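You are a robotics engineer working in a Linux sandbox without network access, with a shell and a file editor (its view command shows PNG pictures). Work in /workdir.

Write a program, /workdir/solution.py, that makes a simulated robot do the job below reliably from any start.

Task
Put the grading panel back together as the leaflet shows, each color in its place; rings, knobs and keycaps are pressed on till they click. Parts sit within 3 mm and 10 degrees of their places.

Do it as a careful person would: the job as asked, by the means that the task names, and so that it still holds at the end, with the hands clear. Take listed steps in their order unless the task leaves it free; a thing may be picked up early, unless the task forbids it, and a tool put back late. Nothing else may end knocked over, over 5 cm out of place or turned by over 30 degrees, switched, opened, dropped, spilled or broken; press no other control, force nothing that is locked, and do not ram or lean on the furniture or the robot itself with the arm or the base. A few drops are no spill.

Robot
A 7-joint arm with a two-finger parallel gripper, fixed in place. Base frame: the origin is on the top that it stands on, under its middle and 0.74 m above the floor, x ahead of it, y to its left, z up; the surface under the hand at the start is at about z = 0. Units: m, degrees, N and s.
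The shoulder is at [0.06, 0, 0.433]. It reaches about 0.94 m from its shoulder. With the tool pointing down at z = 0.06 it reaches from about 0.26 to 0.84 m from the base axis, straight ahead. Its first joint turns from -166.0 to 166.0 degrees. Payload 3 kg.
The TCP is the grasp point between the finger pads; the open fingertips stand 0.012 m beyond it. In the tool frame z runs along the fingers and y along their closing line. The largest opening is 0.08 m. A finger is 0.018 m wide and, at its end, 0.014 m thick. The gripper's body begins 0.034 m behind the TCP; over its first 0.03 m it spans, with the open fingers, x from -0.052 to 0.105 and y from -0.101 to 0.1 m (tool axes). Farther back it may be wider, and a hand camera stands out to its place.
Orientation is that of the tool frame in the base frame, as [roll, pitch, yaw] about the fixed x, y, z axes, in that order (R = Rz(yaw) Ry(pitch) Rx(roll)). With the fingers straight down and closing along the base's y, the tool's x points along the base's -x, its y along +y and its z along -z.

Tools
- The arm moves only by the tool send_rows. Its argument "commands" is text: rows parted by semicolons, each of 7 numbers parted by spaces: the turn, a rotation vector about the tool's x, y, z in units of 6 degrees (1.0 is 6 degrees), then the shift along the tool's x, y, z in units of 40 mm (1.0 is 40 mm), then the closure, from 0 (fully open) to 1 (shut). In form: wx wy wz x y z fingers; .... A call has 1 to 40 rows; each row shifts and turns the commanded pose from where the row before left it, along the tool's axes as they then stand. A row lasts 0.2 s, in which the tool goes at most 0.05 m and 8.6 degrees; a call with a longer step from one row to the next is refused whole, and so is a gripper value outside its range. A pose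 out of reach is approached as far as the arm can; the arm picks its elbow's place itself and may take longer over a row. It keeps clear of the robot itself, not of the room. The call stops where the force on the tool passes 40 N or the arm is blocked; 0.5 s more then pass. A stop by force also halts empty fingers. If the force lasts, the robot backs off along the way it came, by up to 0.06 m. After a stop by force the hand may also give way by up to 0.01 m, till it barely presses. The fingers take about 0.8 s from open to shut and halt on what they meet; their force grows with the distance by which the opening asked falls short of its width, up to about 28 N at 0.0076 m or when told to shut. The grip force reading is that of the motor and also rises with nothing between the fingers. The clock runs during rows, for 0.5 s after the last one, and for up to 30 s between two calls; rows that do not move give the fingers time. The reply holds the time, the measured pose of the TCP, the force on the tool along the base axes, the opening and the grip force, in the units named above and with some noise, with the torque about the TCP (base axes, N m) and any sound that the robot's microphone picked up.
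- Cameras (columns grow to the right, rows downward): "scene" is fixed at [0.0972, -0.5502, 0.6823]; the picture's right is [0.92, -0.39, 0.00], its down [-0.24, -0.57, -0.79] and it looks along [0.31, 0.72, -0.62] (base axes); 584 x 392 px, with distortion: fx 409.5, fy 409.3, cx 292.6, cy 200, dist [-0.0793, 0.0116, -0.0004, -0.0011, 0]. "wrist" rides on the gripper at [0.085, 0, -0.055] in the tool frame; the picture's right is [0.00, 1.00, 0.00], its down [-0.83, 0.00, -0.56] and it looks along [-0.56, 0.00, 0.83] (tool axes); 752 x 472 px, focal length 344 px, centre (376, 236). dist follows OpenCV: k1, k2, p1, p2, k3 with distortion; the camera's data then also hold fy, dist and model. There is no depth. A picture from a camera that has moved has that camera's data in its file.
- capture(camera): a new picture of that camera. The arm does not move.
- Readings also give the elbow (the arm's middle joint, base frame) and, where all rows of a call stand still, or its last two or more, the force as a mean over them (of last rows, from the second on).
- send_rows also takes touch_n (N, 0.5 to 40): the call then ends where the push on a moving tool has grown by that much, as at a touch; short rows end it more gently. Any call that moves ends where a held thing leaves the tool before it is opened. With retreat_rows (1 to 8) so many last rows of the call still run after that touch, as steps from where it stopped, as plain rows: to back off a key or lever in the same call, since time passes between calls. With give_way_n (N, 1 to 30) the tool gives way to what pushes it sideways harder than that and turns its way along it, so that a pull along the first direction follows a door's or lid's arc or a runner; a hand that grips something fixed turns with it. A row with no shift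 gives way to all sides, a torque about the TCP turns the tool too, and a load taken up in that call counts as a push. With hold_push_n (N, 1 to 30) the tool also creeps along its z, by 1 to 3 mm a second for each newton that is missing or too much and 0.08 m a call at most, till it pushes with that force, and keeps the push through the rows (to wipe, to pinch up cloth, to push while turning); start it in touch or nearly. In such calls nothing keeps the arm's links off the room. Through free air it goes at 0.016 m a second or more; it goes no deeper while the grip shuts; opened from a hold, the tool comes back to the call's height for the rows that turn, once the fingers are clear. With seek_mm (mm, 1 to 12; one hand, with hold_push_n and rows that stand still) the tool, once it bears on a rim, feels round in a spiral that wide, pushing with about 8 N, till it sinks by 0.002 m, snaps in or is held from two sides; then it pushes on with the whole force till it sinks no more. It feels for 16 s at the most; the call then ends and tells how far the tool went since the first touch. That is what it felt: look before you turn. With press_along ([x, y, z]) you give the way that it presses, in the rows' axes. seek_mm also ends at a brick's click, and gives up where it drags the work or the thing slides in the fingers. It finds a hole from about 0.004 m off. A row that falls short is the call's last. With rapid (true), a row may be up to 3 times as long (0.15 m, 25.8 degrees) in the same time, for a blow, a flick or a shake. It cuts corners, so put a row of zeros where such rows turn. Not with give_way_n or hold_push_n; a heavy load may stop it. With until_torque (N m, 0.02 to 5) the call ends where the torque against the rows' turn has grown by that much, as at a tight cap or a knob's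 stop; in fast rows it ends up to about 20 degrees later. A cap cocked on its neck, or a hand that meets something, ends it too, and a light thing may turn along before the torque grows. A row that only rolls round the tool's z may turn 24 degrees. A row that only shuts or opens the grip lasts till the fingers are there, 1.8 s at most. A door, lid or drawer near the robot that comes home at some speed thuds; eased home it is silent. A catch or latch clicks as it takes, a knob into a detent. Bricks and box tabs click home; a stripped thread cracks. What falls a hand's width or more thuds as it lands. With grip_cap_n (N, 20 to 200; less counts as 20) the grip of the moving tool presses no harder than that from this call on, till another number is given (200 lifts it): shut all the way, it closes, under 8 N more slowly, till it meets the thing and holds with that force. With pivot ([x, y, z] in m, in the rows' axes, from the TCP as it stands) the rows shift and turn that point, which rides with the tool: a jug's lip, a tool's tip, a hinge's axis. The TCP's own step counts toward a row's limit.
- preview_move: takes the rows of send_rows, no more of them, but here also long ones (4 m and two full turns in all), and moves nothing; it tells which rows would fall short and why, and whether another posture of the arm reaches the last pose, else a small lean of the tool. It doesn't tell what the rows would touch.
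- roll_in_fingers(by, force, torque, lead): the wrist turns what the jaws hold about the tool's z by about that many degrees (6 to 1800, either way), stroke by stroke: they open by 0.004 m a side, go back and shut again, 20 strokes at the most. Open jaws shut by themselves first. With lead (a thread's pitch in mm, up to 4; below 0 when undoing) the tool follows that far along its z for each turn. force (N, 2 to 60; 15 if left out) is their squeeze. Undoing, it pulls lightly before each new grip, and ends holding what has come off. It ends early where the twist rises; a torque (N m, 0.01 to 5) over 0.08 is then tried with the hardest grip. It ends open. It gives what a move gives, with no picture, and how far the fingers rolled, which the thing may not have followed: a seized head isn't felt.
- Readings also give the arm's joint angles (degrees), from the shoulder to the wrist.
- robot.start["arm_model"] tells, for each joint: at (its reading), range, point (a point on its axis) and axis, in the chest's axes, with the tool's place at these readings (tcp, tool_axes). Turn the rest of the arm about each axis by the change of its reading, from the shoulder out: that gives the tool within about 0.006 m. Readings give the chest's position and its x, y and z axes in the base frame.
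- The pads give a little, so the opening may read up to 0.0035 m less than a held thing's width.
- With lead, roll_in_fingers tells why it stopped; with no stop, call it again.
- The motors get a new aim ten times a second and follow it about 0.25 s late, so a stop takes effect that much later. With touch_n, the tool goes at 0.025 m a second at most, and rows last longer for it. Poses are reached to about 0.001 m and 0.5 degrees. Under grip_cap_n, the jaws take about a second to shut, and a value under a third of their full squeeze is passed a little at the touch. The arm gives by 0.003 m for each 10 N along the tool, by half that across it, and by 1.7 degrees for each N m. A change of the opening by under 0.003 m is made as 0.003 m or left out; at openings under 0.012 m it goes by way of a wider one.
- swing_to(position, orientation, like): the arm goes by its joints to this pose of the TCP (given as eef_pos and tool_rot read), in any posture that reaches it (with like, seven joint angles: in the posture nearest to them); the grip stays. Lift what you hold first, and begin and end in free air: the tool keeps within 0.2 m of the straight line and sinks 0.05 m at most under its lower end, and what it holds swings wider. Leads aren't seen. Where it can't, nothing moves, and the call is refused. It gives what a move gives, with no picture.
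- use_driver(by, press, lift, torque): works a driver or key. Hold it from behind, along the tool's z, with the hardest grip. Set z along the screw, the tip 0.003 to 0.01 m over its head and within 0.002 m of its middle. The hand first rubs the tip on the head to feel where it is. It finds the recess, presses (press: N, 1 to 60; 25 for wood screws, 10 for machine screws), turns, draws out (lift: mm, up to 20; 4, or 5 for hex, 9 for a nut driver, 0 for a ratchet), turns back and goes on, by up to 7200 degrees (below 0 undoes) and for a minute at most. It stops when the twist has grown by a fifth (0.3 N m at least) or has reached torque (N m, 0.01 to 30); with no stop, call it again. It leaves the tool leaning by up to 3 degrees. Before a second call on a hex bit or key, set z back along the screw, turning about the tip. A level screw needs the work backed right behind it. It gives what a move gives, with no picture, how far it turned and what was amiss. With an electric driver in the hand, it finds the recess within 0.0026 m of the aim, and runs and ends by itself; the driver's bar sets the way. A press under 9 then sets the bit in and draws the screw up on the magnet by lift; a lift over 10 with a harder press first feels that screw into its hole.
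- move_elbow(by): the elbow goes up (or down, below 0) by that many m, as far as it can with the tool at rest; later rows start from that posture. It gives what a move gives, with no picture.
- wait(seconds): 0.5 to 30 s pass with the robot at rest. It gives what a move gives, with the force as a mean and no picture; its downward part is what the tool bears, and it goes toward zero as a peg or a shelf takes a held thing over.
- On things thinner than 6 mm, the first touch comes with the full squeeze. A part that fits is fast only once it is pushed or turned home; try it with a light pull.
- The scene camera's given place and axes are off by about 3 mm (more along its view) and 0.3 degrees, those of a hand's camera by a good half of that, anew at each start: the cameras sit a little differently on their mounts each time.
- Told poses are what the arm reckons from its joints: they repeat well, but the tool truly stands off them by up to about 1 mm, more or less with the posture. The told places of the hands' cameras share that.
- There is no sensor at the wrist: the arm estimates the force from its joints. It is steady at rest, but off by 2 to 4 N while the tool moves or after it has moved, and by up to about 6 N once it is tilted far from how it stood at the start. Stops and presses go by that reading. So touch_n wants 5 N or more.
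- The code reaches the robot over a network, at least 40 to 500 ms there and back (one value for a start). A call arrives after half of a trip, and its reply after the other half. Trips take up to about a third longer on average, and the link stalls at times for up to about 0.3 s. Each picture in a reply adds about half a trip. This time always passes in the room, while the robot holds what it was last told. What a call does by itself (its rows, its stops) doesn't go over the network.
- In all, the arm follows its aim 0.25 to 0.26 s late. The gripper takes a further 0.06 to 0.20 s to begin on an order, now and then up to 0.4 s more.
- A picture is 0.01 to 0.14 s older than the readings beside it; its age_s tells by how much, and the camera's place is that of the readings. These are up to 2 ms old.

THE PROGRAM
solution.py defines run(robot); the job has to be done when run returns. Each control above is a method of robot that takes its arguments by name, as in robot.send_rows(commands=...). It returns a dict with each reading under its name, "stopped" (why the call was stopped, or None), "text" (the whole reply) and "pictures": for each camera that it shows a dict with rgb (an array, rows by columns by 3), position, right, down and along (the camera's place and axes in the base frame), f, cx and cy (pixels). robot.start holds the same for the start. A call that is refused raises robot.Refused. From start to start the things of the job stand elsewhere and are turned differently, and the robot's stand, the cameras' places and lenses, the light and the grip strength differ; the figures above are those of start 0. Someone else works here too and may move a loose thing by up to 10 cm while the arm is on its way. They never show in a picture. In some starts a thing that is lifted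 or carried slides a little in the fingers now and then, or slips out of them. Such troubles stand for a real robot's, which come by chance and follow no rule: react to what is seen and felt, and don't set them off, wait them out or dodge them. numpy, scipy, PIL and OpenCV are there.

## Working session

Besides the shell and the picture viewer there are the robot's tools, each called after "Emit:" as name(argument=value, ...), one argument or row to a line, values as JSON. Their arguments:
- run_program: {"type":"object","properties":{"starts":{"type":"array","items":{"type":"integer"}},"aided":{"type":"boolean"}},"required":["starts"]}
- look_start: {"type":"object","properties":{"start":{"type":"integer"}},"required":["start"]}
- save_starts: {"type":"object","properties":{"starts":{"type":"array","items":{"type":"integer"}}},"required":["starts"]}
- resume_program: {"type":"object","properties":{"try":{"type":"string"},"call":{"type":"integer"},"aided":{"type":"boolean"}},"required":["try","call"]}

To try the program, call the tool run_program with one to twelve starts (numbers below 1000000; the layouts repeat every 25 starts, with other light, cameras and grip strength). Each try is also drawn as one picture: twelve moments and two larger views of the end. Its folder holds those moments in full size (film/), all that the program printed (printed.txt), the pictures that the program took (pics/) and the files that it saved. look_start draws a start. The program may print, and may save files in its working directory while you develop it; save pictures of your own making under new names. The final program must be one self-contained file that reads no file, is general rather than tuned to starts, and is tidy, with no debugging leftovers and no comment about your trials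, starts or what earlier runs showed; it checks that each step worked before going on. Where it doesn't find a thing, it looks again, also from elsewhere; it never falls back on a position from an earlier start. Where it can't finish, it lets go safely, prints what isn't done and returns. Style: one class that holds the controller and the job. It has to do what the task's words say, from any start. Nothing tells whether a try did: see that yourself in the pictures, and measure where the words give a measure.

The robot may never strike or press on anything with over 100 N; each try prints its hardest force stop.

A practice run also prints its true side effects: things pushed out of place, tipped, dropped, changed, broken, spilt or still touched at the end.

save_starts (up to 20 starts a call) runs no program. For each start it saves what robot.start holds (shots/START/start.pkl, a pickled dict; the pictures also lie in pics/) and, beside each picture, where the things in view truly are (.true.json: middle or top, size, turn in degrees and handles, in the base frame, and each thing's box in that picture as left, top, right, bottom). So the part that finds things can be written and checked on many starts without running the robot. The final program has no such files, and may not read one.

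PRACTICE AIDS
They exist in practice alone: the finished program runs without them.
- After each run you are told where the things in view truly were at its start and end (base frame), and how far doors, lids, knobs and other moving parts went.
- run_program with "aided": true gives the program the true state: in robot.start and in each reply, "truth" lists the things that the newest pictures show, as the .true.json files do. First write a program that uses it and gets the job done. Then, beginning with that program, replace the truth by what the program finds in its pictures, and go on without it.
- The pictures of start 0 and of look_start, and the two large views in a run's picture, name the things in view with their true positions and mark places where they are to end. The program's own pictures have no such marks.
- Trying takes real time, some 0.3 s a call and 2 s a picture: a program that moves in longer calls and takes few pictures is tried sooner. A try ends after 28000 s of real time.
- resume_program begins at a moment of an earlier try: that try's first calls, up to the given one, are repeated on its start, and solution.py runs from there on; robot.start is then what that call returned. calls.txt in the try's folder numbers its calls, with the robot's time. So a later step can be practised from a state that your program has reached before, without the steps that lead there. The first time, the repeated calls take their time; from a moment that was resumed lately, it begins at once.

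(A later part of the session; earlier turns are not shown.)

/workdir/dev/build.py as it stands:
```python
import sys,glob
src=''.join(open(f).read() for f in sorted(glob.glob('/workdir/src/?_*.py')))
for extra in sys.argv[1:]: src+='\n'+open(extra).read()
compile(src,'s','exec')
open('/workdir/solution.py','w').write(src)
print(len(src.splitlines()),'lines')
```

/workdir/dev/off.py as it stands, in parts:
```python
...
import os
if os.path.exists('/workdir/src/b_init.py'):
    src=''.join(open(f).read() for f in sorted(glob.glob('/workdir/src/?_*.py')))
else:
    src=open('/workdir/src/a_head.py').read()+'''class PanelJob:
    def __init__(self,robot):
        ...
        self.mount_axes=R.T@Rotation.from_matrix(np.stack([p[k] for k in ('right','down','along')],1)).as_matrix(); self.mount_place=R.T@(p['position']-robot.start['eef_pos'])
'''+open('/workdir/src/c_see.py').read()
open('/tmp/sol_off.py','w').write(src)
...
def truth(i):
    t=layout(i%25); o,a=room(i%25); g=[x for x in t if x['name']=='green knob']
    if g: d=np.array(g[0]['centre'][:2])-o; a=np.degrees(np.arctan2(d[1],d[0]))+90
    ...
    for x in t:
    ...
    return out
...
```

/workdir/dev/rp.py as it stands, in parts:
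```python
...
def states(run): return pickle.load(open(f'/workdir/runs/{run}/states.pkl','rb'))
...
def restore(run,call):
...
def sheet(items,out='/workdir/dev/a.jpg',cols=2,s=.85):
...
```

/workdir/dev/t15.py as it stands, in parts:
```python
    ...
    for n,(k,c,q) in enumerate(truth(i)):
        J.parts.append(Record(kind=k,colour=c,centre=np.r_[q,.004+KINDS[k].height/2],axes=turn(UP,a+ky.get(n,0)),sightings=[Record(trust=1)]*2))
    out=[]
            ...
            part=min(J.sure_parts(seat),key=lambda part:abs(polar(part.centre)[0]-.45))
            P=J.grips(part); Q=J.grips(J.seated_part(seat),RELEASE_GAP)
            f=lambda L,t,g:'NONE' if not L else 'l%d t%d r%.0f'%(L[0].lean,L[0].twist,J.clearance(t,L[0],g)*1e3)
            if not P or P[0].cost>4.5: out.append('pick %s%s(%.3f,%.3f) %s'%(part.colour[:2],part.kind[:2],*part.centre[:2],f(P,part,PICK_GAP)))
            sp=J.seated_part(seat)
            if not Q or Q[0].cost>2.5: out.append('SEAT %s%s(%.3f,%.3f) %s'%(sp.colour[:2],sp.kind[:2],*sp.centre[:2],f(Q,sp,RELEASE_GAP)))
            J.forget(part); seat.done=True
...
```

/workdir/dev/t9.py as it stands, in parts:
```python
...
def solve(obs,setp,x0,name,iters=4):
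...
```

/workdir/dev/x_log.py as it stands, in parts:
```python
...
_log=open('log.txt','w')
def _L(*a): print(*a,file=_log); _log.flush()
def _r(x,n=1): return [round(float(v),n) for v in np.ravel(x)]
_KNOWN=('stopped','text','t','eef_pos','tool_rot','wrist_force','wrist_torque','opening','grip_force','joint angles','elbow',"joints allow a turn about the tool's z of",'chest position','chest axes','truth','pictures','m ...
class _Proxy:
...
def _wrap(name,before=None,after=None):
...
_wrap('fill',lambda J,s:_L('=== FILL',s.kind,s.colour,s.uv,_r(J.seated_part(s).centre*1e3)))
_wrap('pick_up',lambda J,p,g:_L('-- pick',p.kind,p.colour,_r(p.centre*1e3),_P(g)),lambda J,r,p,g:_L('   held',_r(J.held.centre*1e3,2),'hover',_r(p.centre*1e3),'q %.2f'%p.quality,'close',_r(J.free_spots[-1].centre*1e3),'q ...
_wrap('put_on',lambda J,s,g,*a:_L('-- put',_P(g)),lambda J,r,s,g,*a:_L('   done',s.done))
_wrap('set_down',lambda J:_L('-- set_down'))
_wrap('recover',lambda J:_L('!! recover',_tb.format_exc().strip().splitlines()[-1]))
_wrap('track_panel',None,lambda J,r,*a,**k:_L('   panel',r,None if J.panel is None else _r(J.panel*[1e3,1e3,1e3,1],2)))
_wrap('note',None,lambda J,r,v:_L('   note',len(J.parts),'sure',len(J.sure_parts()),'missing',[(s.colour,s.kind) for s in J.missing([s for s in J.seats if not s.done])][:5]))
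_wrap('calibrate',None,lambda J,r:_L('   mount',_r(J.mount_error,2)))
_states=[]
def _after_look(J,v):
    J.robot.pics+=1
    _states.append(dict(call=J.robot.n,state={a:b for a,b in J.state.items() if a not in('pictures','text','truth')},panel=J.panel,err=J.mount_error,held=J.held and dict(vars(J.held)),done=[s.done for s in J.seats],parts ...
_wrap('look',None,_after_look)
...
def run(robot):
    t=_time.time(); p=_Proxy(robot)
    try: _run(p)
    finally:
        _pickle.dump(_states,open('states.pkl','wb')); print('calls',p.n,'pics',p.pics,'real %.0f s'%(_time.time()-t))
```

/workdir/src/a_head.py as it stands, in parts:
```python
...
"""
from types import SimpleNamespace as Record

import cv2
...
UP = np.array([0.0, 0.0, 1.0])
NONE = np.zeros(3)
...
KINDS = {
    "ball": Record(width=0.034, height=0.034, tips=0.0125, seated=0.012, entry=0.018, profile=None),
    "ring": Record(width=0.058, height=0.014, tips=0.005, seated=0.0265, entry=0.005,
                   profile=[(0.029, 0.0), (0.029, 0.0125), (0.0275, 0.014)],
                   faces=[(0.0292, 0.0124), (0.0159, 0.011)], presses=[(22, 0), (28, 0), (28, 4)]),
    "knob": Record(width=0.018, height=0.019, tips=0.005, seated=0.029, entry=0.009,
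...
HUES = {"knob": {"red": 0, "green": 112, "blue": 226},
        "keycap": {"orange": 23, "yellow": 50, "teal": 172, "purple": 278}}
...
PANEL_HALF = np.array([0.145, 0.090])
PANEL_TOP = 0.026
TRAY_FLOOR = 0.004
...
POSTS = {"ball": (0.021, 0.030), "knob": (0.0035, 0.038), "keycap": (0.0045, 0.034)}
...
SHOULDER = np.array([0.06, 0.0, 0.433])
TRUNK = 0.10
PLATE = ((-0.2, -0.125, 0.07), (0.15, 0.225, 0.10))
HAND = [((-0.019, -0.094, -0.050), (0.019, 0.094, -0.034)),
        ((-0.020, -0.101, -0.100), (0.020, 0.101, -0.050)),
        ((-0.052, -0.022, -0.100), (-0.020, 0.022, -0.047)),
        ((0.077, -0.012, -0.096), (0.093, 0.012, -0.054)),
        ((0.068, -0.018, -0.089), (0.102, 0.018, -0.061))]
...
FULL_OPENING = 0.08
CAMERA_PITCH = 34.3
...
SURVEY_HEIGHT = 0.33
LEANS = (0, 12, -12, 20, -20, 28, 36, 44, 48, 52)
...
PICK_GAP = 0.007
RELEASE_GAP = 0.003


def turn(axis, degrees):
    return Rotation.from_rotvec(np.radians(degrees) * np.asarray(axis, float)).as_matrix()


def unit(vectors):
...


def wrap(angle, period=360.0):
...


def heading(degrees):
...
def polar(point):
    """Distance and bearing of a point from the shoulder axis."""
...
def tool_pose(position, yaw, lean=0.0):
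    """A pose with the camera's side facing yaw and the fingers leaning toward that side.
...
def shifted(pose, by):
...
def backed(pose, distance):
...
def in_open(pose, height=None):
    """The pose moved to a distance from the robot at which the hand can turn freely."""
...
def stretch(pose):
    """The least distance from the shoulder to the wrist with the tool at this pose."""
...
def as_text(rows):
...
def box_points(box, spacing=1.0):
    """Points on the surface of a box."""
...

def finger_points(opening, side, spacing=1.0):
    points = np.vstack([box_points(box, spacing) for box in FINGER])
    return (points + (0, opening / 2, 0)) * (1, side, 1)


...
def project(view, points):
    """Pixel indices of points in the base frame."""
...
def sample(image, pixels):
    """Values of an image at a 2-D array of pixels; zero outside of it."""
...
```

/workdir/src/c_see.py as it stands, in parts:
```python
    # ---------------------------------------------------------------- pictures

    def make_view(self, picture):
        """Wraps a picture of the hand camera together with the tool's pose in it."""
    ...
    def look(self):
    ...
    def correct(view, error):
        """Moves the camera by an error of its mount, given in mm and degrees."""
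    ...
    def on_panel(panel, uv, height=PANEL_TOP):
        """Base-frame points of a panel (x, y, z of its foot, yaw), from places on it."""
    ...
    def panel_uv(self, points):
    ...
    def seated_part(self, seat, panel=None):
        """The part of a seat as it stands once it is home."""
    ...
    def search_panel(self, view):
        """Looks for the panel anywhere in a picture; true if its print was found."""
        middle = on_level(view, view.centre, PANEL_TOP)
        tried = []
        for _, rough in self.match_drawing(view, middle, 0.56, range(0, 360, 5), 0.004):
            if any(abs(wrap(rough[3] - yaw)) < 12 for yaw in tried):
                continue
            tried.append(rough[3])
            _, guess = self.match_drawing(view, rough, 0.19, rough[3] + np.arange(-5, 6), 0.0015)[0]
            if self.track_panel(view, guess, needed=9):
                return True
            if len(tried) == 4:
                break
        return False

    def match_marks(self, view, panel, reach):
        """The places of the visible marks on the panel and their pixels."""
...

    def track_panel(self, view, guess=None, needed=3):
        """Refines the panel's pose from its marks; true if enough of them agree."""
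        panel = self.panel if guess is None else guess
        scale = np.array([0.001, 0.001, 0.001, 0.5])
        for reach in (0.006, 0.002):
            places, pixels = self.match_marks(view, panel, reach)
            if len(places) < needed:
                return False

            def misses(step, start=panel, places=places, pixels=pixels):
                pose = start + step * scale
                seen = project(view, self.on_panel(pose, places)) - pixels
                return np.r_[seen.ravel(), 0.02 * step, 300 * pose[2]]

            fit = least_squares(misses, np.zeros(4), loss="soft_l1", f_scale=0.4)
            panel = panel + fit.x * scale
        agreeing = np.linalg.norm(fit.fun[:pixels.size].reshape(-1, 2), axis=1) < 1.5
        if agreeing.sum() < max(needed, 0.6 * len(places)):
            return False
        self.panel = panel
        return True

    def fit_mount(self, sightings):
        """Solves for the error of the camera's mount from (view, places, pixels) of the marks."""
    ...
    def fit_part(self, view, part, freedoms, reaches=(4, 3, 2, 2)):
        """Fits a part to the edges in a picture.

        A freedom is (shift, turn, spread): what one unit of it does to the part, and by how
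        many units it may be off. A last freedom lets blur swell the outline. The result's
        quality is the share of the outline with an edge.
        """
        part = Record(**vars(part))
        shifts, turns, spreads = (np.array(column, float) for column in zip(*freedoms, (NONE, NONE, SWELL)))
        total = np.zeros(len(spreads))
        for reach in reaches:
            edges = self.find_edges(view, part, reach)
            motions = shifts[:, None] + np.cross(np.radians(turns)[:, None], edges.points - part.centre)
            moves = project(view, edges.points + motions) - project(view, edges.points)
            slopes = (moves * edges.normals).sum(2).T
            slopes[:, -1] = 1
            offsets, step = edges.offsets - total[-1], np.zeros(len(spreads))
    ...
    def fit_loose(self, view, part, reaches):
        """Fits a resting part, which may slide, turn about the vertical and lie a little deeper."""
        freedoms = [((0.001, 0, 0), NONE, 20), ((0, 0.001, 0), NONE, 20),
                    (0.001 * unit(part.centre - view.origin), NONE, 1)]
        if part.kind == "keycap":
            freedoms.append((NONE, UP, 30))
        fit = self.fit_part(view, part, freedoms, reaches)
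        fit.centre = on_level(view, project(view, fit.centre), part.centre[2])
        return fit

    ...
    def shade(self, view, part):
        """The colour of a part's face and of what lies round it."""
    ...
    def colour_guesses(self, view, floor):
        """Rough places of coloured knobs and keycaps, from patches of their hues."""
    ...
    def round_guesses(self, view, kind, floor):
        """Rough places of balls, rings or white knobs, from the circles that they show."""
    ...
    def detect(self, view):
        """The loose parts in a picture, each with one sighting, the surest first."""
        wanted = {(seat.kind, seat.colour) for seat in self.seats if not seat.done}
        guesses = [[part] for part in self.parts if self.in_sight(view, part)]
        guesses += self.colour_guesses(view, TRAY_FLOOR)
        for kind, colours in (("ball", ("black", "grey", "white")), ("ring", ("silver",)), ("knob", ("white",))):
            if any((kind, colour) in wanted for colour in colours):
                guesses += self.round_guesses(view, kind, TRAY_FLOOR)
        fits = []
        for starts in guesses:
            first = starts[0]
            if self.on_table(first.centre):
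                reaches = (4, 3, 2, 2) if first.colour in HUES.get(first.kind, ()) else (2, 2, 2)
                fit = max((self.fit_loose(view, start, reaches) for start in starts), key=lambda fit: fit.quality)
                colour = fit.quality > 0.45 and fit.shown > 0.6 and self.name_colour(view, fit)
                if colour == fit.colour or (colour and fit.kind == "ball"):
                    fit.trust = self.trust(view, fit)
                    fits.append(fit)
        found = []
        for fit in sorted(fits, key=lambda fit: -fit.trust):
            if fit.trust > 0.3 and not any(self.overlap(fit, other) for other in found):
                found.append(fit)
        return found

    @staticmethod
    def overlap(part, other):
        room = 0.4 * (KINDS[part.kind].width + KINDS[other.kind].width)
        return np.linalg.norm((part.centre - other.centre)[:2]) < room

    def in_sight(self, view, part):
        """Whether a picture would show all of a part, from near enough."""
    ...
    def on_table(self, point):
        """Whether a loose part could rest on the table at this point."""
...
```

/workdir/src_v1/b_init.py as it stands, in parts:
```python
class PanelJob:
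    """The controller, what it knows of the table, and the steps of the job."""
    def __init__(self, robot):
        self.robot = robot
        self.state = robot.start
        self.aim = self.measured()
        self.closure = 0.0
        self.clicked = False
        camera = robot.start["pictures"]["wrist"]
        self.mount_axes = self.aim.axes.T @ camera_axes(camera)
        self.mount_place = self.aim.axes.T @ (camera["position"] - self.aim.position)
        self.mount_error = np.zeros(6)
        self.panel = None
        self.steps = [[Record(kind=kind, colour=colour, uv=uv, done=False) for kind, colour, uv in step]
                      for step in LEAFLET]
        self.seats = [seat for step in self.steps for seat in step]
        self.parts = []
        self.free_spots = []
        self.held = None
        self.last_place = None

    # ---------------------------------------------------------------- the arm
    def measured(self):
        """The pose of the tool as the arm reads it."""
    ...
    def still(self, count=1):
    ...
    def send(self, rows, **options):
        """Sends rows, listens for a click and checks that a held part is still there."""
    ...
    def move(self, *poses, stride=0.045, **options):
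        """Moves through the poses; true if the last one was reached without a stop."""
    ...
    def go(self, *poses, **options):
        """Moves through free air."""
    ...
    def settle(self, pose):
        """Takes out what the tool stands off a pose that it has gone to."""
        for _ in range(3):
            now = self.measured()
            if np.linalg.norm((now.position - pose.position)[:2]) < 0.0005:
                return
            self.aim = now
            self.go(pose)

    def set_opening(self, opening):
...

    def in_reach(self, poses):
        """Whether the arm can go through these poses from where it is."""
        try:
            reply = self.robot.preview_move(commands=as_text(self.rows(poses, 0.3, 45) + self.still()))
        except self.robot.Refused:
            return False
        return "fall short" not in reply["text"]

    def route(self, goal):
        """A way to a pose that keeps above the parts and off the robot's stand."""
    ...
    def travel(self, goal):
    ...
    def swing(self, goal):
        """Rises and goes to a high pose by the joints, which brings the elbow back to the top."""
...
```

```bash
cd /workdir; cat > dev/t18.py <<'EOF'
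from rp import *
items=[]
for r in (28,30,37,43):
    run=f'012_start{r}'; S=states(run)
    J,v,s=restore(run,S[-1]['call']); items.append((v.rgb,r))
sheet(items,s=.8)
EOF
cd dev && python3 t18.py; grep -E "panel (True|False)" ../runs/012_start28/log.txt | tail -22 | cut -c1-60
```

```text
   panel True [418.73, -49.03, -0.46, 46.77]
   panel True [418.7, -49.23, -0.62, 46.76]
   panel True [419.02, -49.12, -0.29, 46.74]
   panel True [419.09, -49.13, -0.24, 46.73]
   panel False [419.09, -49.13, -0.24, 46.73]
   panel False [419.09, -49.13, -0.24, 46.73]
   panel False [419.09, -49.13, -0.24, 46.73]
   panel False [419.09, -49.13, -0.24, 46.73]
   panel False [419.09, -49.13, -0.24, 46.73]
   panel False [419.09, -49.13, -0.24, 46.73]
   panel False [419.09, -49.13, -0.24, 46.73]
   panel False [419.09, -49.13, -0.24, 46.73]
   panel False [419.09, -49.13, -0.24, 46.73]
   panel False [419.09, -49.13, -0.24, 46.73]
   panel True [419.0, -48.84, 0.08, 46.64]
   panel True [418.26, -49.03, 0.03, 46.76]
   panel True [418.45, -48.84, -0.08, 46.73]
   panel True [418.42, -48.73, 0.09, 46.58]
   panel True [418.49, -48.7, 0.16, 46.61]
   panel True [418.3, -48.78, -0.17, 46.64]
   panel True [418.59, -48.73, -0.32, 46.6]
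   panel True [418.48, -48.91, 0.03, 46.63]
```

View /workdir/dev/a.jpg

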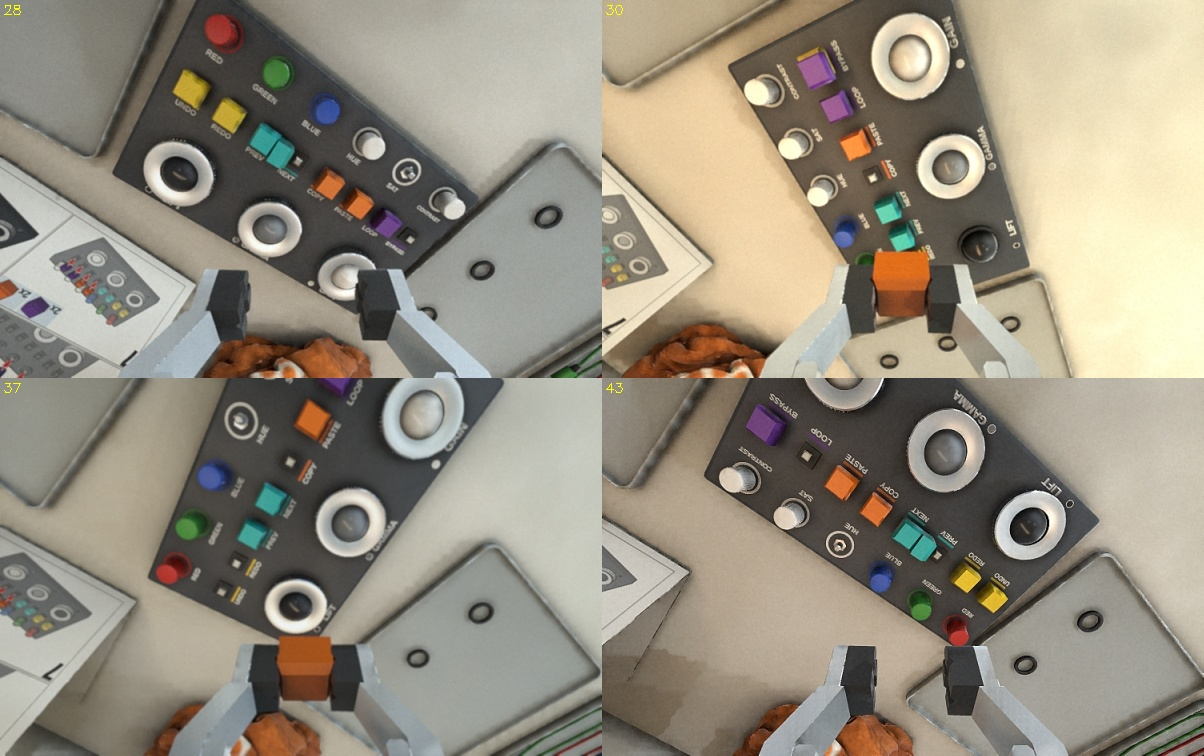

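```bash
cd /workdir; python3 - <<'EOF'
def sub(path, pairs):
    s=open(path).read()
    for a,b in pairs:
        assert s.count(a)==1,(path,a,s.count(a))
        s=s.replace(a,b)
    open(path,'w').write(s)
sub('src/a_head.py',[
('from types import SimpleNamespace as Record\n','from contextlib import suppress\nfrom types import SimpleNamespace as Record\n'),
('RELEASE_GAP = 0.003\n','RELEASE_GAP = 0.003\n# How far the hand backs off a part to look at it, and how far the panel may be drawn out.\nHOVER = 0.06\nPANEL_SHIFT = 0.04\n'),
('def finger_points(','''def off_plate(points):
    """How near the nearest of the points comes to the robot's plate."""
    return np.maximum(PLATE[0] - points, points - PLATE[1]).max(1).min()


def finger_points('''),
])
sub('src/b_init.py',[
('''        self.last_place = None
''','''        self.last_place = self.aim.position
        self.scans = 0
        self.panel_shifted = False
'''),
('''                self.aim = self.measured()
                raise RuntimeError("the part slipped out of the fingers")''',
'''                self.aim = self.measured()
                self.held, self.last_place = None, self.aim.position
                raise RuntimeError("the part slipped out of the fingers")'''),
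('''        for _ in range(3):
            now = self.measured()
            if np.linalg.norm((now.position - pose.position)[:2]) < 0.0005:
                return
            self.aim = now
            self.go(pose)
''','''        now = self.measured()
        if np.linalg.norm((now.position - pose.position)[:2]) > 0.0005:
            self.aim = now
            self.go(pose)
'''),
('''    def in_reach(self, poses):
        """Whether the arm can go through these poses from where it is."""
        try:
            reply = self.robot.preview_move(commands=as_text(self.rows(poses, 0.3, 45) + self.still()))
        except self.robot.Refused:
            return False
        return "fall short" not in reply["text"]
''','''    def shortfall(self, poses):
        """Why the arm cannot go through these poses from where it is; empty if it can."""
        try:
            reply = self.robot.preview_move(commands=as_text(self.rows(poses, 0.3, 45) + self.still()))
        except self.robot.Refused:
            return "refused"
        return reply["text"] if "fall short" in reply["text"] else ""
'''),
('''        except self.robot.Refused:
            self.travel(goal)''','''        except self.robot.Refused:
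            self.move(*self.route(goal))'''),
])
sub('src/c_see.py',[
('np.r_[seen.ravel(), 0.02 * step, 300 * pose[2]]','np.r_[seen.ravel(), (0.02, 0.02, 0.02, 0.3) * step, 300 * pose[2]]'),
('def track_panel(self, view, guess=None, needed=3):','def track_panel(self, view, needed, guess=None):'),
('self.track_panel(view, guess, needed=9)','self.track_panel(view, 8, guess)'),
('''(0.001 * unit(part.centre - view.origin), NONE, 1)]''','''(0.001 * unit(part.centre - view.origin), NONE, 3 if part.kind == "ring" else 1)]'''),
('''        part = Record(**vars(part))
''','''        part = Record(kind=part.kind, colour=part.colour, centre=part.centre, axes=part.axes)
'''),
('''        guesses = [[part] for part in self.parts if self.in_sight(view, part)]
        guesses += self.colour_guesses(view, TRAY_FLOOR)
        for kind, colours in (("ball", ("black", "grey", "white")), ("ring", ("silver",)), ("knob", ("white",))):
            if any((kind, colour) in wanted for colour in colours):
                guesses += self.round_guesses(view, kind, TRAY_FLOOR)
        fits = []
        for starts in guesses:
            first = starts[0]
            if self.on_table(first.centre):
                reaches = (4, 3, 2, 2) if first.colour in HUES.get(first.kind, ()) else (2, 2, 2)
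                fit = max((self.fit_loose(view, start, reaches) for start in starts), key=lambda fit: fit.quality)
''','''        guesses = [([part], (8, 5, 3, 2, 2) if np.linalg.norm(part.centre - view.origin) < 0.2 else (3, 2, 2))
                   for part in self.parts if sample(view.free, project(view, part.centre)[None, None]) > 0.99]
        guesses += [(starts, (4, 3, 2, 2)) for starts in self.colour_guesses(view, TRAY_FLOOR)]
        for kind, colours in (("ball", ("black", "grey", "white")), ("ring", ("silver",)), ("knob", ("white",))):
            if any((kind, colour) in wanted for colour in colours):
                guesses += [(starts, (2, 2, 2)) for starts in self.round_guesses(view, kind, TRAY_FLOOR)]
        fits = []
        for starts, reaches in guesses:
            if self.on_table(starts[0].centre) and np.linalg.norm(starts[0].centre - view.origin) < 0.7:
                fit = max((self.fit_loose(view, start, reaches) for start in starts), key=lambda fit: fit.quality)
'''),
('''"""The loose parts in a picture, each with one sighting, the surest first."""''','''"""The loose parts in a picture, the surest first."""'''),
])
EOF
cat > src/d_search.py <<'EOF'
    # ---------------------------------------------------------------- looking round

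    @staticmethod
    def lookout(target, twist=180):
        """A high pose from which the camera sees a point on the table."""
        distance, bearing = polar(target)
        stand = np.clip(distance - 0.12, 0.35, 0.52)
        lean = CAMERA_PITCH - np.degrees(np.arctan2(distance - stand + 0.10, SURVEY_HEIGHT + 0.08))
        return tool_pose(np.r_[SHOULDER[:2], SURVEY_HEIGHT] + stand * heading(bearing), bearing + twist,
                         np.clip(lean, 0, 40) * (twist == 180))

    def scan(self, around):
        """Yields pictures from high up that cover the table, beginning near a point.

        Each scan takes them from other places than the one before.
        """
        offset = wrap(11.0 * self.scans, 25)
        self.scans += 1
        targets = [(SHOULDER + distance * heading(bearing + offset))[:2]
                   for distance, step in ((0.22, 30), (0.52, 25), (0.72, 25)) for bearing in range(-75, 76, step)]
        for target in sorted(targets, key=lambda target: np.linalg.norm(target - around[:2])):
            self.swing(self.lookout(target))
            if not self.held and self.closure < 1:
                self.set_opening(0.0)
            yield self.look()

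    def search_table(self, around):
        if not any(self.search_panel(view) for _ in range(2) for view in self.scan(around)):
            raise RuntimeError("the panel was not found")

    def panel_views(self, twists):
        """Yields pictures from over the panel, from several sides, in which its pose was found."""
        for twist in twists:
            yaw = polar(self.panel)[1] + twist
            pose = in_open(tool_pose(np.r_[self.panel[:2], 0.19] + 0.02 * heading(yaw), yaw, 12))
            if not self.shortfall(self.route(pose)):
                self.travel(pose)
                view = self.look()
                if self.track_panel(view, 6) or self.search_panel(view):
                    yield view

    def refind_panel(self):
        if not any(self.panel_views((180, 260, 100, 340))):
            self.search_table(self.panel)

    def calibrate(self):
        """Finds how the camera sits on the hand, from pictures of the panel from four sides."""
        sightings = [(view, *self.match_marks(view, self.panel, 0.002))
                     for view in self.panel_views((100, 180, 260, 340))]
        if len(sightings) < 2:
            raise RuntimeError("the panel was not seen well enough")
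        self.fit_mount(sightings)
        for view, _, _ in sightings:
            self.note(view)

    def note(self, view):
        """Brings the list of loose parts up to date with a picture."""
        found, unseen = [], self.parts
        for fit in self.detect(view):
            fit.origin, fit.range = view.origin, np.linalg.norm(fit.centre - view.origin)
            part = next((part for part in unseen if self.same(part, fit)), None) or self.new_part()
            unseen = [other for other in unseen if other is not part]
            if fit.range < 1.3 * part.range:
                vars(part).update(vars(fit))
            part.sightings = [fit] + [sighting for sighting in part.sightings[:5]
                                      if np.linalg.norm(sighting.origin - view.origin) > 0.04]
            part.sure = part.sure or self.confirmed(part)
            if part.kind == "ball":
                lightness = np.median([sighting.lightness for sighting in part.sightings])
                part.colour = "black" if lightness < 0.55 else "grey" if lightness < 1.05 else "white"
            found.append(part)
        self.parts = found + [part for part in unseen if not self.in_sight(view, part)]

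    @staticmethod
    def new_part(**known):
        return Record(**{"range": np.inf, "sure": False, "sightings": [], "failed_grips": [], **known})

    @staticmethod
    def same(part, other):
        return (part.kind == other.kind and (part.kind == "ball" or part.colour == other.colour)
                and np.linalg.norm((part.centre - other.centre)[:2]) < 0.01)

    @staticmethod
    def confirmed(part):
        """Whether good sightings from well apart put a part on the table, unlike a print on the leaflet."""
        normal, moment = 1e-6 * np.eye(3), np.zeros(3)
        for sighting in part.sightings:
            if sighting.trust > 0.5:
                ray = unit(sighting.centre - sighting.origin)
                weight = (np.eye(3) - np.outer(ray, ray)) / (0.0004 + 0.0015 * sighting.range) ** 2
                normal += weight
                moment += weight @ (sighting.centre - part.centre)
        rise, doubt = np.linalg.solve(normal, moment)[2], np.sqrt(np.linalg.inv(normal)[2, 2])
        part.rise, part.doubt = rise, doubt
        return doubt < 0.005 and -0.012 < rise < 0.008

    def sure_parts(self, seat):
        """The confirmed loose parts that belong on a seat."""
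        return [part for part in self.parts if part.sure and self.belongs(part, seat)]

    @staticmethod
    def belongs(part, seat):
        return (part.kind, part.colour) == (seat.kind, seat.colour)

    def missing(self, seats):
        """Those of the seats for which too few parts are known."""
        return [seat for seat in seats
                if len(self.sure_parts(seat)) < sum(self.belongs(other, seat) for other in seats)]

    def survey(self, seats, around):
        """Looks over the table till a part for each of these seats is known."""
        views = self.scan(around)
        while self.missing(seats) and (view := next(views, None)):
            self.note(view)

EOF
cat > src/e_plan.py <<'EOF'
    # ---------------------------------------------------------------- planning grips

    @staticmethod
    def grip_pose(part, yaw, lean):
        """The pose at which the pads lie on a part's axis, the fingertips just over its foot."""
        kind = KINDS[part.kind]
        if part.kind == "keycap":
            yaw += wrap(np.degrees(np.arctan2(part.axes[1, 0], part.axes[0, 0])) - yaw, 90)
        pad = 0.009 * (np.cos(np.radians(lean)) + abs(np.sin(np.radians(lean))))
        return backed(tool_pose(part.centre + (kind.tips + pad - kind.height / 2) * UP, yaw, lean), 0.003)

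    def standing_parts(self):
        """The loose parts that the hand has to keep clear of."""
        return [part for part in self.parts if part.sure or part.trust > 0.6]

    def obstacles(self, target):
        """Upright cylinders round what stands near a target, as rows of x, y, radius and top."""
        rows = [[*self.on_panel(self.panel, seat.uv)[:2], *POSTS[seat.kind]]
                for seat in self.seats if seat.kind in POSTS and not seat.done]
        for part in self.standing_parts() + [self.seated_part(seat) for seat in self.seats if seat.done]:
            kind = KINDS[part.kind]
            radius = kind.width * (0.62 if part.kind == "keycap" else 0.5)
            rows.append([*part.centre[:2], radius, part.centre[2] + kind.height / 2])
        rows = np.reshape(rows, (-1, 4))
        distance = np.linalg.norm(rows[:, :2] - target.centre[:2], axis=1)
        return rows[(distance > 0.008) & (distance < 0.2)]

    def clearance(self, target, pose, gap):
        """The least room round the hand, open for a part, on its way in to a pose."""
        opening = KINDS[target.kind].width + 2 * gap
        fingers = np.vstack([finger_points(opening, side, 0.006) for side in (-1, 1)])
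        hand = np.vstack([box_points(box, 0.008) for box in HAND])
        points = np.vstack([fingers, hand]) @ pose.axes.T + pose.position
        way = np.vstack([points[::3] + step for step in (0.015 * UP, -0.03 * pose.axes[:, 2])] + [points])
        rooms = [off_plate(way), np.hypot(*(way[way[:, 2] > PLATE[0][2]] - SHOULDER).T[:2]).min() - TRUNK]
        low = points[points[:, 2] < 0.065]
        for x, y, radius, top in self.obstacles(target):
            rooms.append(np.maximum(np.hypot(low[:, 0] - x, low[:, 1] - y) - radius, low[:, 2] - top).min())
        beside = (abs(self.panel_uv(points)) - PANEL_HALF).max(1)
        over_panel = np.maximum(beside, points[:, 2] - PANEL_TOP)
        rooms.append(over_panel.min() + 0.008 * (beside[0] < 0))
        rooms.append(min(over_panel[len(fingers):].min(), points[len(fingers):, 2].min() - TRAY_FLOOR))
        return min(rooms)

    def hidden(self, target, pose):
        """Whether the robot's plate would hide a target from the camera with the tool at a pose."""
        return off_plate(np.linspace(pose.position + pose.axes @ self.mount_place, target.centre, 30)) < 0.008

    def grips(self, target, gap, leans=LEANS):
        """The poses at which the hand has room to hold a part, the easiest first."""
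        poses = []
        for lean in leans:
            for yaw in range(0, 360, 90 if target.kind == "keycap" else 15):
                pose = self.grip_pose(target, yaw, lean)
                if 80 < pose.twist < 375 and stretch(pose) < 0.708:
                    room = self.clearance(target, pose, gap)
                    cramped = max(0.0, 0.27 - polar(backed(pose, 0.21).position)[0])
                    pose.target, pose.gap = target, gap
                    pose.cost = (abs(lean) / 10 + 0.5 * (lean < 0) + abs(pose.twist - 180) / 180
                                 + max(0.0, 0.01 - room) / 0.004 + cramped / 0.015
                                 + self.hidden(target, pose) + 3 * self.hidden(target, backed(pose, HOVER)))
                    if room > 0.002:
                        poses.append(pose)
        return sorted(poses, key=lambda pose: pose.cost)

    def reachable(self, pose):
        """Whether the arm gets to a grip by way of its hovering pose, with some play left in its joints."""
        if not hasattr(pose, "reachable"):
            way = self.route(backed(pose, HOVER)) + [shifted(pose, 0.01 * UP), pose]
            inward = -heading(polar(pose.position)[1])
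            pose.reachable = not self.shortfall(way + [shifted(pose, 0.003 * (inward - UP))])
            if pose.reachable and polar(pose.position)[0] < 0.4:
                pose.reachable = "joint" not in self.shortfall(way + [shifted(pose, 0.015 * inward - 0.008 * UP)])
        return pose.reachable

    def pair(self, picks, places):
        """The easiest pick for which there is a place with the same lean."""
        pairs = [(pick, place) for pick in picks for place in places if pick.lean == place.lean]
        for pick, place in sorted(pairs, key=lambda pair: pair[0].cost + pair[1].cost):
            if self.reachable(pick) and self.reachable(place):
                return pick
        return None

    def pick_grips(self, part):
        """The poses for taking a loose part; those like one that has failed count as hard."""
        picks = self.grips(part, PICK_GAP) or self.grips(part, RELEASE_GAP)
        for pick in picks:
            pick.cost += 2 * sum(abs(wrap(pick.yaw - grip.yaw, 180)) < 25 for grip in part.failed_grips)
        return picks

    def seat_grips(self, seat):
        """The poses for holding a part on its seat; steep leans only if nothing else reaches it."""
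        places = self.grips(self.seated_part(seat), RELEASE_GAP)
        gentle = [place for place in places if abs(place.lean) <= 28]
        return gentle if any(map(self.reachable, gentle)) else places

    def spot_grips(self, part, leans):
        """The poses for standing a part where an earlier one stood, best in easy reach."""
        targets = [Record(kind=part.kind, colour=part.colour, axes=turn(UP, polar(spot.centre)[1]),
                          centre=spot.centre + (KINDS[part.kind].height - KINDS[spot.kind].height) / 2 * UP)
                   for spot in self.free_spots if (spot.kind == "ball") == (part.kind == "ball")]
        targets = [target for target in targets if self.is_free(target)]
        easy = [target for target in targets if 0.25 < polar(target.centre)[0] < 0.72] or targets
        nearest = sorted(easy, key=lambda target: np.linalg.norm(target.centre - part.centre))[:4]
        return sorted((pose for target in nearest for pose in self.grips(target, PICK_GAP, leans)),
                      key=lambda pose: pose.cost)

    def is_free(self, target):
        return self.on_table(target.centre) and not any(
            self.overlap(target, part, 0.01) for part in self.standing_parts())

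EOF
cat > src/f_job.py <<'EOF'
    # ---------------------------------------------------------------- handling a part

    def carried(self, view):
        """The held part as it should stand in a picture."""
        return Record(kind=self.held.kind, colour=self.held.colour, axes=view.tool_axes @ self.held.axes,
                      centre=view.tool + view.tool_axes @ self.held.centre)

    def holding_pose(self, target, yaw):
        """The pose at which the held part stands where the target does."""
        pose = self.grip_pose(target, yaw, self.held.lean)
        return tool_pose(target.centre - pose.axes @ self.held.centre, pose.yaw, pose.lean)

    def forget(self, part):
        self.parts = [other for other in self.parts if other is not part]

    def reach_for(self, part, grip):
        """Looks at a part from just above and brings the open fingers round it; returns its fit."""
        gap = grip.gap
        self.closure = 1 - (KINDS[part.kind].width + 2 * gap) / FULL_OPENING
        self.travel(backed(grip, HOVER))
        above = self.look()
        self.note(above)
        if all(other is not part for other in self.parts):
            raise RuntimeError("the part is no longer where it was seen")
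        grip = self.grip_pose(part, grip.yaw, grip.lean)
        if self.clearance(part, grip, gap) < 0:
            raise RuntimeError("something stands in the hand's way")
        self.move(backed(grip, 0.035), grip, touch_n=10)
        if np.linalg.norm(self.aim.position - grip.position) > 0.004:
            raise RuntimeError("the hand met something on its way to the part")
        if self.hidden(part, grip):
            return part
        freedoms = [(0.001 * unit(part.centre - above.origin), NONE, 4),
                    ((0.001, 0, 0), NONE, 0.3), ((0, 0.001, 0), NONE, 0.3)]
        fit = self.fit_part(self.look(), part, freedoms, (8, 5, 3, 2, 2))
        if fit.quality < 0.35:
            self.forget(part)
            raise RuntimeError("the part is not between the fingers")
        grip = self.grip_pose(fit, grip.yaw, grip.lean)
        if np.linalg.norm(self.measured().position - grip.position) > 0.0015:
            self.move(grip, touch_n=10)
        return fit

    def pick_up(self, part, grip):
        """Takes a loose part and lifts it."""
        self.last_place = part.centre
        part.failed_grips.append(grip)
        fit = self.reach_for(part, grip)
        self.set_opening(0.0)
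        if not -0.0035 < self.state["opening"] - KINDS[part.kind].width < 0.002:
            raise RuntimeError("the fingers did not close on the part as they should")
        now, grip = self.measured(), self.grip_pose(fit, grip.yaw, grip.lean)
        self.held = Record(kind=part.kind, colour=part.colour, lean=grip.lean, sightings=part.sightings, tries=0,
                           centre=now.axes.T @ (fit.centre - now.position) * (1, 0, 1),
                           axes=grip.axes.T @ turn(UP, grip.yaw))
        self.forget(part)
        self.free_spots.append(fit)
        self.go(shifted(backed(grip, 0.006), 0.006 * UP), backed(grip, HOVER))

    def check_grip(self, view):
        """Measures where the held part sits in the fingers."""
        x, y, z = view.tool_axes.T
        freedoms = [(0.001 * x, NONE, 2), (0.001 * z, NONE, 2), (0.001 * y, NONE, 0.3), (NONE, y, 2)]
        return self.fit_part(view, self.carried(view), freedoms, (8, 5, 3, 2, 2))

    def let_go(self):
        """Opens the fingers and backs the hand away."""
        width = KINDS[self.held.kind].width if self.held else self.state["opening"]
        self.held = None
        self.set_opening(width + 2 * RELEASE_GAP)
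        self.move(backed(self.aim, HOVER))

    def set_down(self):
        """Stands the held part on a free spot, to be taken anew."""
        held = self.held
        part = Record(kind=held.kind, colour=held.colour, centre=self.aim.position)
        place = next(filter(self.reachable, self.spot_grips(part, [held.lean])), None)
        if place is None:
            raise RuntimeError("there is no free spot for the part")
        self.travel(backed(place, HOVER))
        view = self.look()
        self.note(view)
        if not self.is_free(place.target):
            raise RuntimeError("the spot for the part is taken")
        self.check_grip(view)
        pose = self.holding_pose(place.target, place.yaw)
        self.go(shifted(pose, 0.015 * UP))
        self.lower(shifted(pose, -0.006 * UP))
        self.let_go()
        self.last_place = place.target.centre
        self.parts.append(self.new_part(**vars(place.target), sure=True, sightings=held.sightings))

    def lower(self, pose):
        """Goes slowly down toward a pose till the held part bears on something."""
        self.move(pose, stride=0.0015, touch_n=6)

    def press(self, force, seek):
        """Pushes straight down with a force, first feeling round for the post if seek is given."""
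        options = {"seek_mm": seek} if seek else {}
        self.send(self.still(5 if seek else 10), hold_push_n=force,
                  press_along=(self.aim.axes.T @ -UP).tolist(), **options)
        self.aim = self.measured()

    def holds_fast(self):
        """Tries the held part with a light pull; a loose one comes up off its seat."""
        self.send(self.still(3))
        self.move(shifted(self.aim, 0.012 * UP), stride=0.001, touch_n=7)
        return bool(self.state["stopped"]) and self.state["wrist_force"][2] < -6

    def ball_in_well(self, seat):
        """Whether a picture shows a ball in a well; an empty one is darker than even the black ball."""
        view = self.look()
        ball = self.fit_part(view, self.seated_part(seat), [(0.001 * axis, NONE, 0.7) for axis in np.eye(3)])
        face, ground = self.shade(view, ball)
        self.well = ball.quality, face.mean() / ground.mean()
        return ball.quality > 0.7 or face.mean() > 0.35 * ground.mean()

    def hover_at(self, seat):
        """Brings the held part over its seat and returns the grip to put it on with, if there is one."""
        places = self.grips(self.seated_part(seat), RELEASE_GAP, [self.held.lean])
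        place = next(filter(self.reachable, places), None)
        if place:
            self.travel(backed(shifted(place, 0.02 * UP), 0.035))
        return place

    def put_on(self, seat, place):
        """Sets the held part on its seat and presses it till it clicks."""
        kind = KINDS[seat.kind]
        self.held.tries += 1
        home = self.holding_pose(self.seated_part(seat), place.yaw)
        above = shifted(home, (kind.entry + 0.008) * UP)
        self.go(above)
        self.settle(above)
        if seat.kind == "ball":
            self.lower(shifted(home, 0.007 * UP))
            self.let_go()
            seat.done = self.ball_in_well(seat)
            return
        self.clicked = False
        self.lower(shifted(home, -0.003 * UP))
        for force, seek in kind.presses:
            if not self.clicked:
                self.press(force, seek)
        if not (self.clicked or self.holds_fast()):
            raise RuntimeError("the part did not click")
        seat.done = True
        self.let_go()

    def draw_panel_out(self, seat):
        """Draws the panel a little away from the robot by its middle ring, to get at a seat."""
        ring = self.steps[1][1]
        shift = PANEL_SHIFT * heading(polar(self.seated_part(seat).centre)[1])
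        grip = next(filter(self.reachable, self.seat_grips(ring)), None)
        if self.panel_shifted or not ring.done or grip is None:
            raise RuntimeError("the seat is out of reach")
        self.closure = 1 - (KINDS["ring"].width + 2 * PICK_GAP) / FULL_OPENING
        self.travel(backed(grip, HOVER))
        if not self.track_panel(self.look(), 2):
            self.refind_panel()
            return
        grip = self.grip_pose(self.seated_part(ring), grip.yaw, grip.lean)
        self.go(backed(grip, 0.03), grip, touch_n=10)
        self.set_opening(0.0)
        self.panel_shifted = True
        self.move(shifted(grip, shift), stride=0.004)
        self.panel = self.panel + np.r_[(self.measured().position - grip.position)[:2], 0, 0]
        self.let_go()
        self.refind_panel()

    # ---------------------------------------------------------------- the job

    def fetch(self, seat):
        """Picks up a part for a seat, if it can with a lean of the hand that suits the seat."""
        self.survey([seat], self.last_place)
        parts = sorted(self.sure_parts(seat), key=lambda part: (len(part.failed_grips) // 2,
                                                                abs(polar(part.centre)[0] - 0.45)))
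        if not parts:
            raise RuntimeError("the part was not found")
        places = self.seat_grips(seat)
        if not places:
            self.draw_panel_out(seat)
            places = self.seat_grips(seat)
        for part in parts:
            picks = self.pick_grips(part)
            pick = self.pair(picks, places) or self.pair(picks, self.spot_grips(part, {pick.lean for pick in picks}))
            if pick:
                self.pick_up(part, pick)
                self.held.suits = any(place.lean == pick.lean for place in places)
                return
        self.last_place = parts[0].centre
        raise RuntimeError("no grip on the part is in reach")

    def deliver(self, seat):
        """Puts the held part on its seat, or sets it down if it has to be gripped anew."""
        place = self.belongs(self.held, seat) and self.held.suits and self.held.tries < 2 and self.hover_at(seat)
        if place:
            view = self.look()
            self.check_grip(view)
            if not self.track_panel(view, 2):
                self.refind_panel()
                place = self.hover_at(seat)
        if place:
            self.put_on(seat, place)
        else:
            self.set_down()

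    def get_clear(self):
        """Takes the hand up from whatever it is at."""
        if self.aim.position[2] < 0.07:
            if self.held:
                self.move(shifted(self.aim, 0.015 * UP), backed(shifted(self.aim, 0.02 * UP), 0.035))
            else:
                self.let_go()
        self.swing(self.lookout(self.last_place))

    def fill(self, seat):
        """Brings a part to a seat, starting over where something goes amiss."""
        for _ in range(5):
            try:
                if not self.held:
                    self.fetch(seat)
                self.deliver(seat)
            except (RuntimeError, self.robot.Refused) as trouble:
                print(f"{seat.colour} {seat.kind}: {trouble}")
                self.recover()
            if seat.done:
                return

    def recover(self):
        with suppress(RuntimeError, self.robot.Refused):
            self.get_clear()
            self.note(self.look())

    def ready(self, seat):
        """Whether a seat is still bare and, if it is a ring's, its ball is in."""
        return not seat.done and not (seat.kind == "ring" and any(
            ball.uv == seat.uv and not ball.done for ball in self.steps[0]))

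    def assemble(self):
        """Finds the panel and the parts and goes through the leaflet's steps."""
        if not self.search_panel(self.make_view(self.robot.start["pictures"]["wrist"])):
            self.search_table(self.aim.position)
        self.calibrate()
        self.survey(self.seats, self.panel)
        for step in self.steps:
            if step[0].kind != "ball":
                step = sorted(step, key=lambda seat: polar(self.seated_part(seat).centre)[0])
            for seat in 2 * step:
                if self.ready(seat):
                    self.fill(seat)
        for seat in filter(self.ready, self.seats):
            self.fill(seat)

    def finish(self):
        """Sets down what is still held, takes the hand up and tells what is not done."""
        for _ in range(3):
            if self.held:
                with suppress(RuntimeError, self.robot.Refused):
                    self.get_clear()
                    self.set_down()
        with suppress(RuntimeError, self.robot.Refused):
            if self.panel is not None:
                self.last_place = self.panel
            self.get_clear()
            self.look()
        for seat in self.seats:
            if not seat.done:
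                print(f"Not done: a {seat.colour} {seat.kind} is not on its seat.")

    def run(self):
        try:
            self.assemble()
        except (RuntimeError, self.robot.Refused) as trouble:
            print(f"Stopped: {trouble}")
        self.finish()


def run(robot):
    PanelJob(robot).run()
EOF
python3 - <<'EOF'
def sub(path, pairs):
    s=open(path).read()
    for a,b in pairs:
        assert s.count(a)==1,(path,a,s.count(a))
        s=s.replace(a,b)
    open(path,'w').write(s)
sub('/workdir/src/c_see.py',[('''    def overlap(part, other):
        room = 0.4 * (KINDS[part.kind].width + KINDS[other.kind].width)
''','''    def overlap(part, other, margin=0.0):
        room = 0.4 * (KINDS[part.kind].width + KINDS[other.kind].width) + margin
''')])
sub('/workdir/dev/x_log.py',[
("def _r(x,n=1)","import builtins as _b\ndef print(*a,**k):\n    if 'file' in k: _b.print(*a,**k)\n    else:\n        _b.print('PRINT',*a,file=_log); _log.flush()\n        if str(a[0]).startswith(('Not done','Stopped','calls')): _b.print(*a)\ndef _r(x,n=1)"),
("'q %.2f'%J.free_spots[-1].quality))","'q %.2f'%J.free_spots[-1].quality,'L',_r([s.lightness for s in p.sightings],2)))"),
("'q %.2f'%p.quality,","'q %.2f'%getattr(p,'quality',-1),"),
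("J.free_spots[-1].quality","getattr(J.free_spots[-1],'quality',-1)"),
("_L('   done',s.done))","_L('   done',s.done,_r(J.well,2) if s.kind=='ball' else ''))"),
("len(J.sure_parts())","sum(p.sure for p in J.parts)"),
("_wrap('recover',lambda J:_L('!! recover',_tb.format_exc().strip().splitlines()[-1]))","_wrap('recover',lambda J:_L('!! recover',_tb.format_exc().strip().splitlines()[-1]))\n_wrap('draw_panel_out',lambda J,s:_L('!! draw panel'))\n_wrap('refind_panel',lambda J:_L('!! refind panel'))\n_wrap('holds_fast',lambda J:_L('!! pull test'))"),
("parts=[dict(vars(p)) for p in J.parts]","parts=[dict(vars(p),failed_grips=[]) for p in J.parts]"),
("    finally:\n","    except Exception: _L(_tb.format_exc()); raise\n    finally:\n"),
])
EOF
cat > dev/t20.py <<'EOF'
# replay note() over the logged pictures of a run, before the first pick
from rp import *
for r in sys.argv[1:]:
    run=glob.glob(f'/workdir/runs/{r}')[0].split('/')[-1]; S=states(run); i=int(run.split('start')[1])
    err=S[-1]['err']; parts=[]; T=truth(i); rows=[]; n=0
    for s in S:
        if any(s['done']) or s['held']: break
        J,v,_=restore(run,s['call']); J.correct(v,err); J.panel=S[6]['panel']; J.parts=parts; J.note(v); parts=J.parts; n+=1
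        for p in parts:
            if p.sightings[0].origin is v.origin and getattr(p,'doubt',1)<.008 and not hasattr(p,'logged'):
                real=any(t[0]==p.kind and np.linalg.norm(t[2]-p.centre[:2])<.012 for t in T)
                rows.append((real,p.rise,p.doubt,p))
                if p.sure: p.logged=1
    R=np.array([x[1:3] for x in rows if x[0]])*1e3
    print(run,'pics',n,'sure',sum(p.sure for p in parts),'missing',[(s.colour,s.kind) for s in J.missing(J.seats)],'rise',np.round(np.percentile(R[:,0],[0,10,50,90,100]),1),'z',np.round(np.abs(R[:,0]/R[:,1]).max(),1))
    print('   false:',[(x[3].colour,x[3].kind,np.round(x[3].centre[:2],2).tolist(),round(x[1]*1e3),round(x[2]*1e3),x[3].sure) for x in rows if not x[0]],flush=True)
EOF
cd dev; time python3 t20.py 012_start{26,28,30,32,35,37,42,43}
```

```text
012_start26 pics 13 sure 19 missing [('silver', 'ring'), ('silver', 'ring'), ('silver', 'ring')] rise [-2.6 -1.8  0.   1.5  2.1] z 1.0
   false: [('silver', 'ring', [0.01, 0.41], -9, 6, np.False_)]
012_start28 pics 11 sure 18 missing [('silver', 'ring'), ('silver', 'ring'), ('silver', 'ring'), ('orange', 'keycap'), ('orange', 'keycap')] rise [-7.  -1.5 -0.5  0.2  1. ] z 2.6
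   false: []
012_start30 pics 22 sure 19 missing [('silver', 'ring'), ('silver', 'ring'), ('silver', 'ring')] rise [-4.2 -2.2  1.4  3.6  4.8] z 2.6
   false: []
012_start32 pics 19 sure 17 missing [('grey', 'ball'), ('silver', 'ring'), ('silver', 'ring'), ('silver', 'ring')] rise [-3.8 -0.9  0.1  1.   2.8] z 1.4
   false: []
012_start35 pics 10 sure 18 missing [('silver', 'ring'), ('silver', 'ring'), ('silver', 'ring'), ('orange', 'keycap'), ('orange', 'keycap')] rise [-2.  -1.1 -0.5  0.2  0.4] z 0.9
   false: []
012_start37 pics 17 sure 20 missing [] rise [-4.7 -4.  -0.7  0.6  1.5] z 1.1
   false: []
012_start42 pics 23 sure 18 missing [('silver', 'ring'), ('silver', 'ring'), ('silver', 'ring')] rise [-2.5 -0.5  0.6  1.3  7.1] z 1.0
   false: []
012_start43 pics 16 sure 20 missing [] rise [-2.9 -2.7 -0.5  0.5  1.5] z 0.9
   false: [('silver', 'ring', [0.42, 0.36], -10, 4, np.True_)]
real	1m3.715s
user	1m2.148s
sys	0m2.026s
```

```bash
cd /workdir; python3 - <<'EOF'
def sub(path, pairs):
    s=open(path).read()
    for a,b in pairs:
        assert s.count(a)==1,(path,a,s.count(a))
        s=s.replace(a,b)
    open(path,'w').write(s)
sub('src/f_job.py',[("        if not places:\n","        if not any(map(self.reachable, places)):\n")])
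sub('dev/t15.py',[("sightings=[Record(trust=1)]*2","sure=True"),("J.grips(part);","J.grips(part,PICK_GAP);"),("'l%d t%d r%.0f'%(L[0].lean,L[0].twist,","'c%.0f l%d t%d r%.0f'%(L[0].cost,L[0].lean,L[0].twist,"),("P[0].cost>4.5","P[0].cost>6"),("Q[0].cost>2.5","Q[0].cost>3.5")])
EOF
python3 dev/build.py dev/x_log.py; cd dev; time python3 t15.py 0 1 2 12 18 19 20 | cut -c1-700
```

```text
1373 lines
0 pick puke(0.184,0.020) c6 l52 t172 r5
1 ?
2 pick yeke(0.186,-0.019) c6 l48 t180 r5
12 SEAT whkn(0.222,-0.011) c4 l36 t182 r14 | SEAT puke(0.246,0.030) c4 l28 t153 r5 | SEAT puke(0.274,0.013) c4 l20 t153 r4
18 ? | pick puke(0.158,-0.113) c6 l44 t176 r7
19 pick yeke(0.187,-0.014) c6 l48 t177 r5
20 SEAT whkn(0.125,0.225) NONE | pick yeke(0.189,-0.017) c6 l48 t179 r5 | SEAT puke(0.112,0.270) c4 l12 t202 r2 | SEAT puke(0.144,0.279) c4 l20 t131 r3
real	1m0.496s
user	1m0.627s
sys	0m0.036s
```

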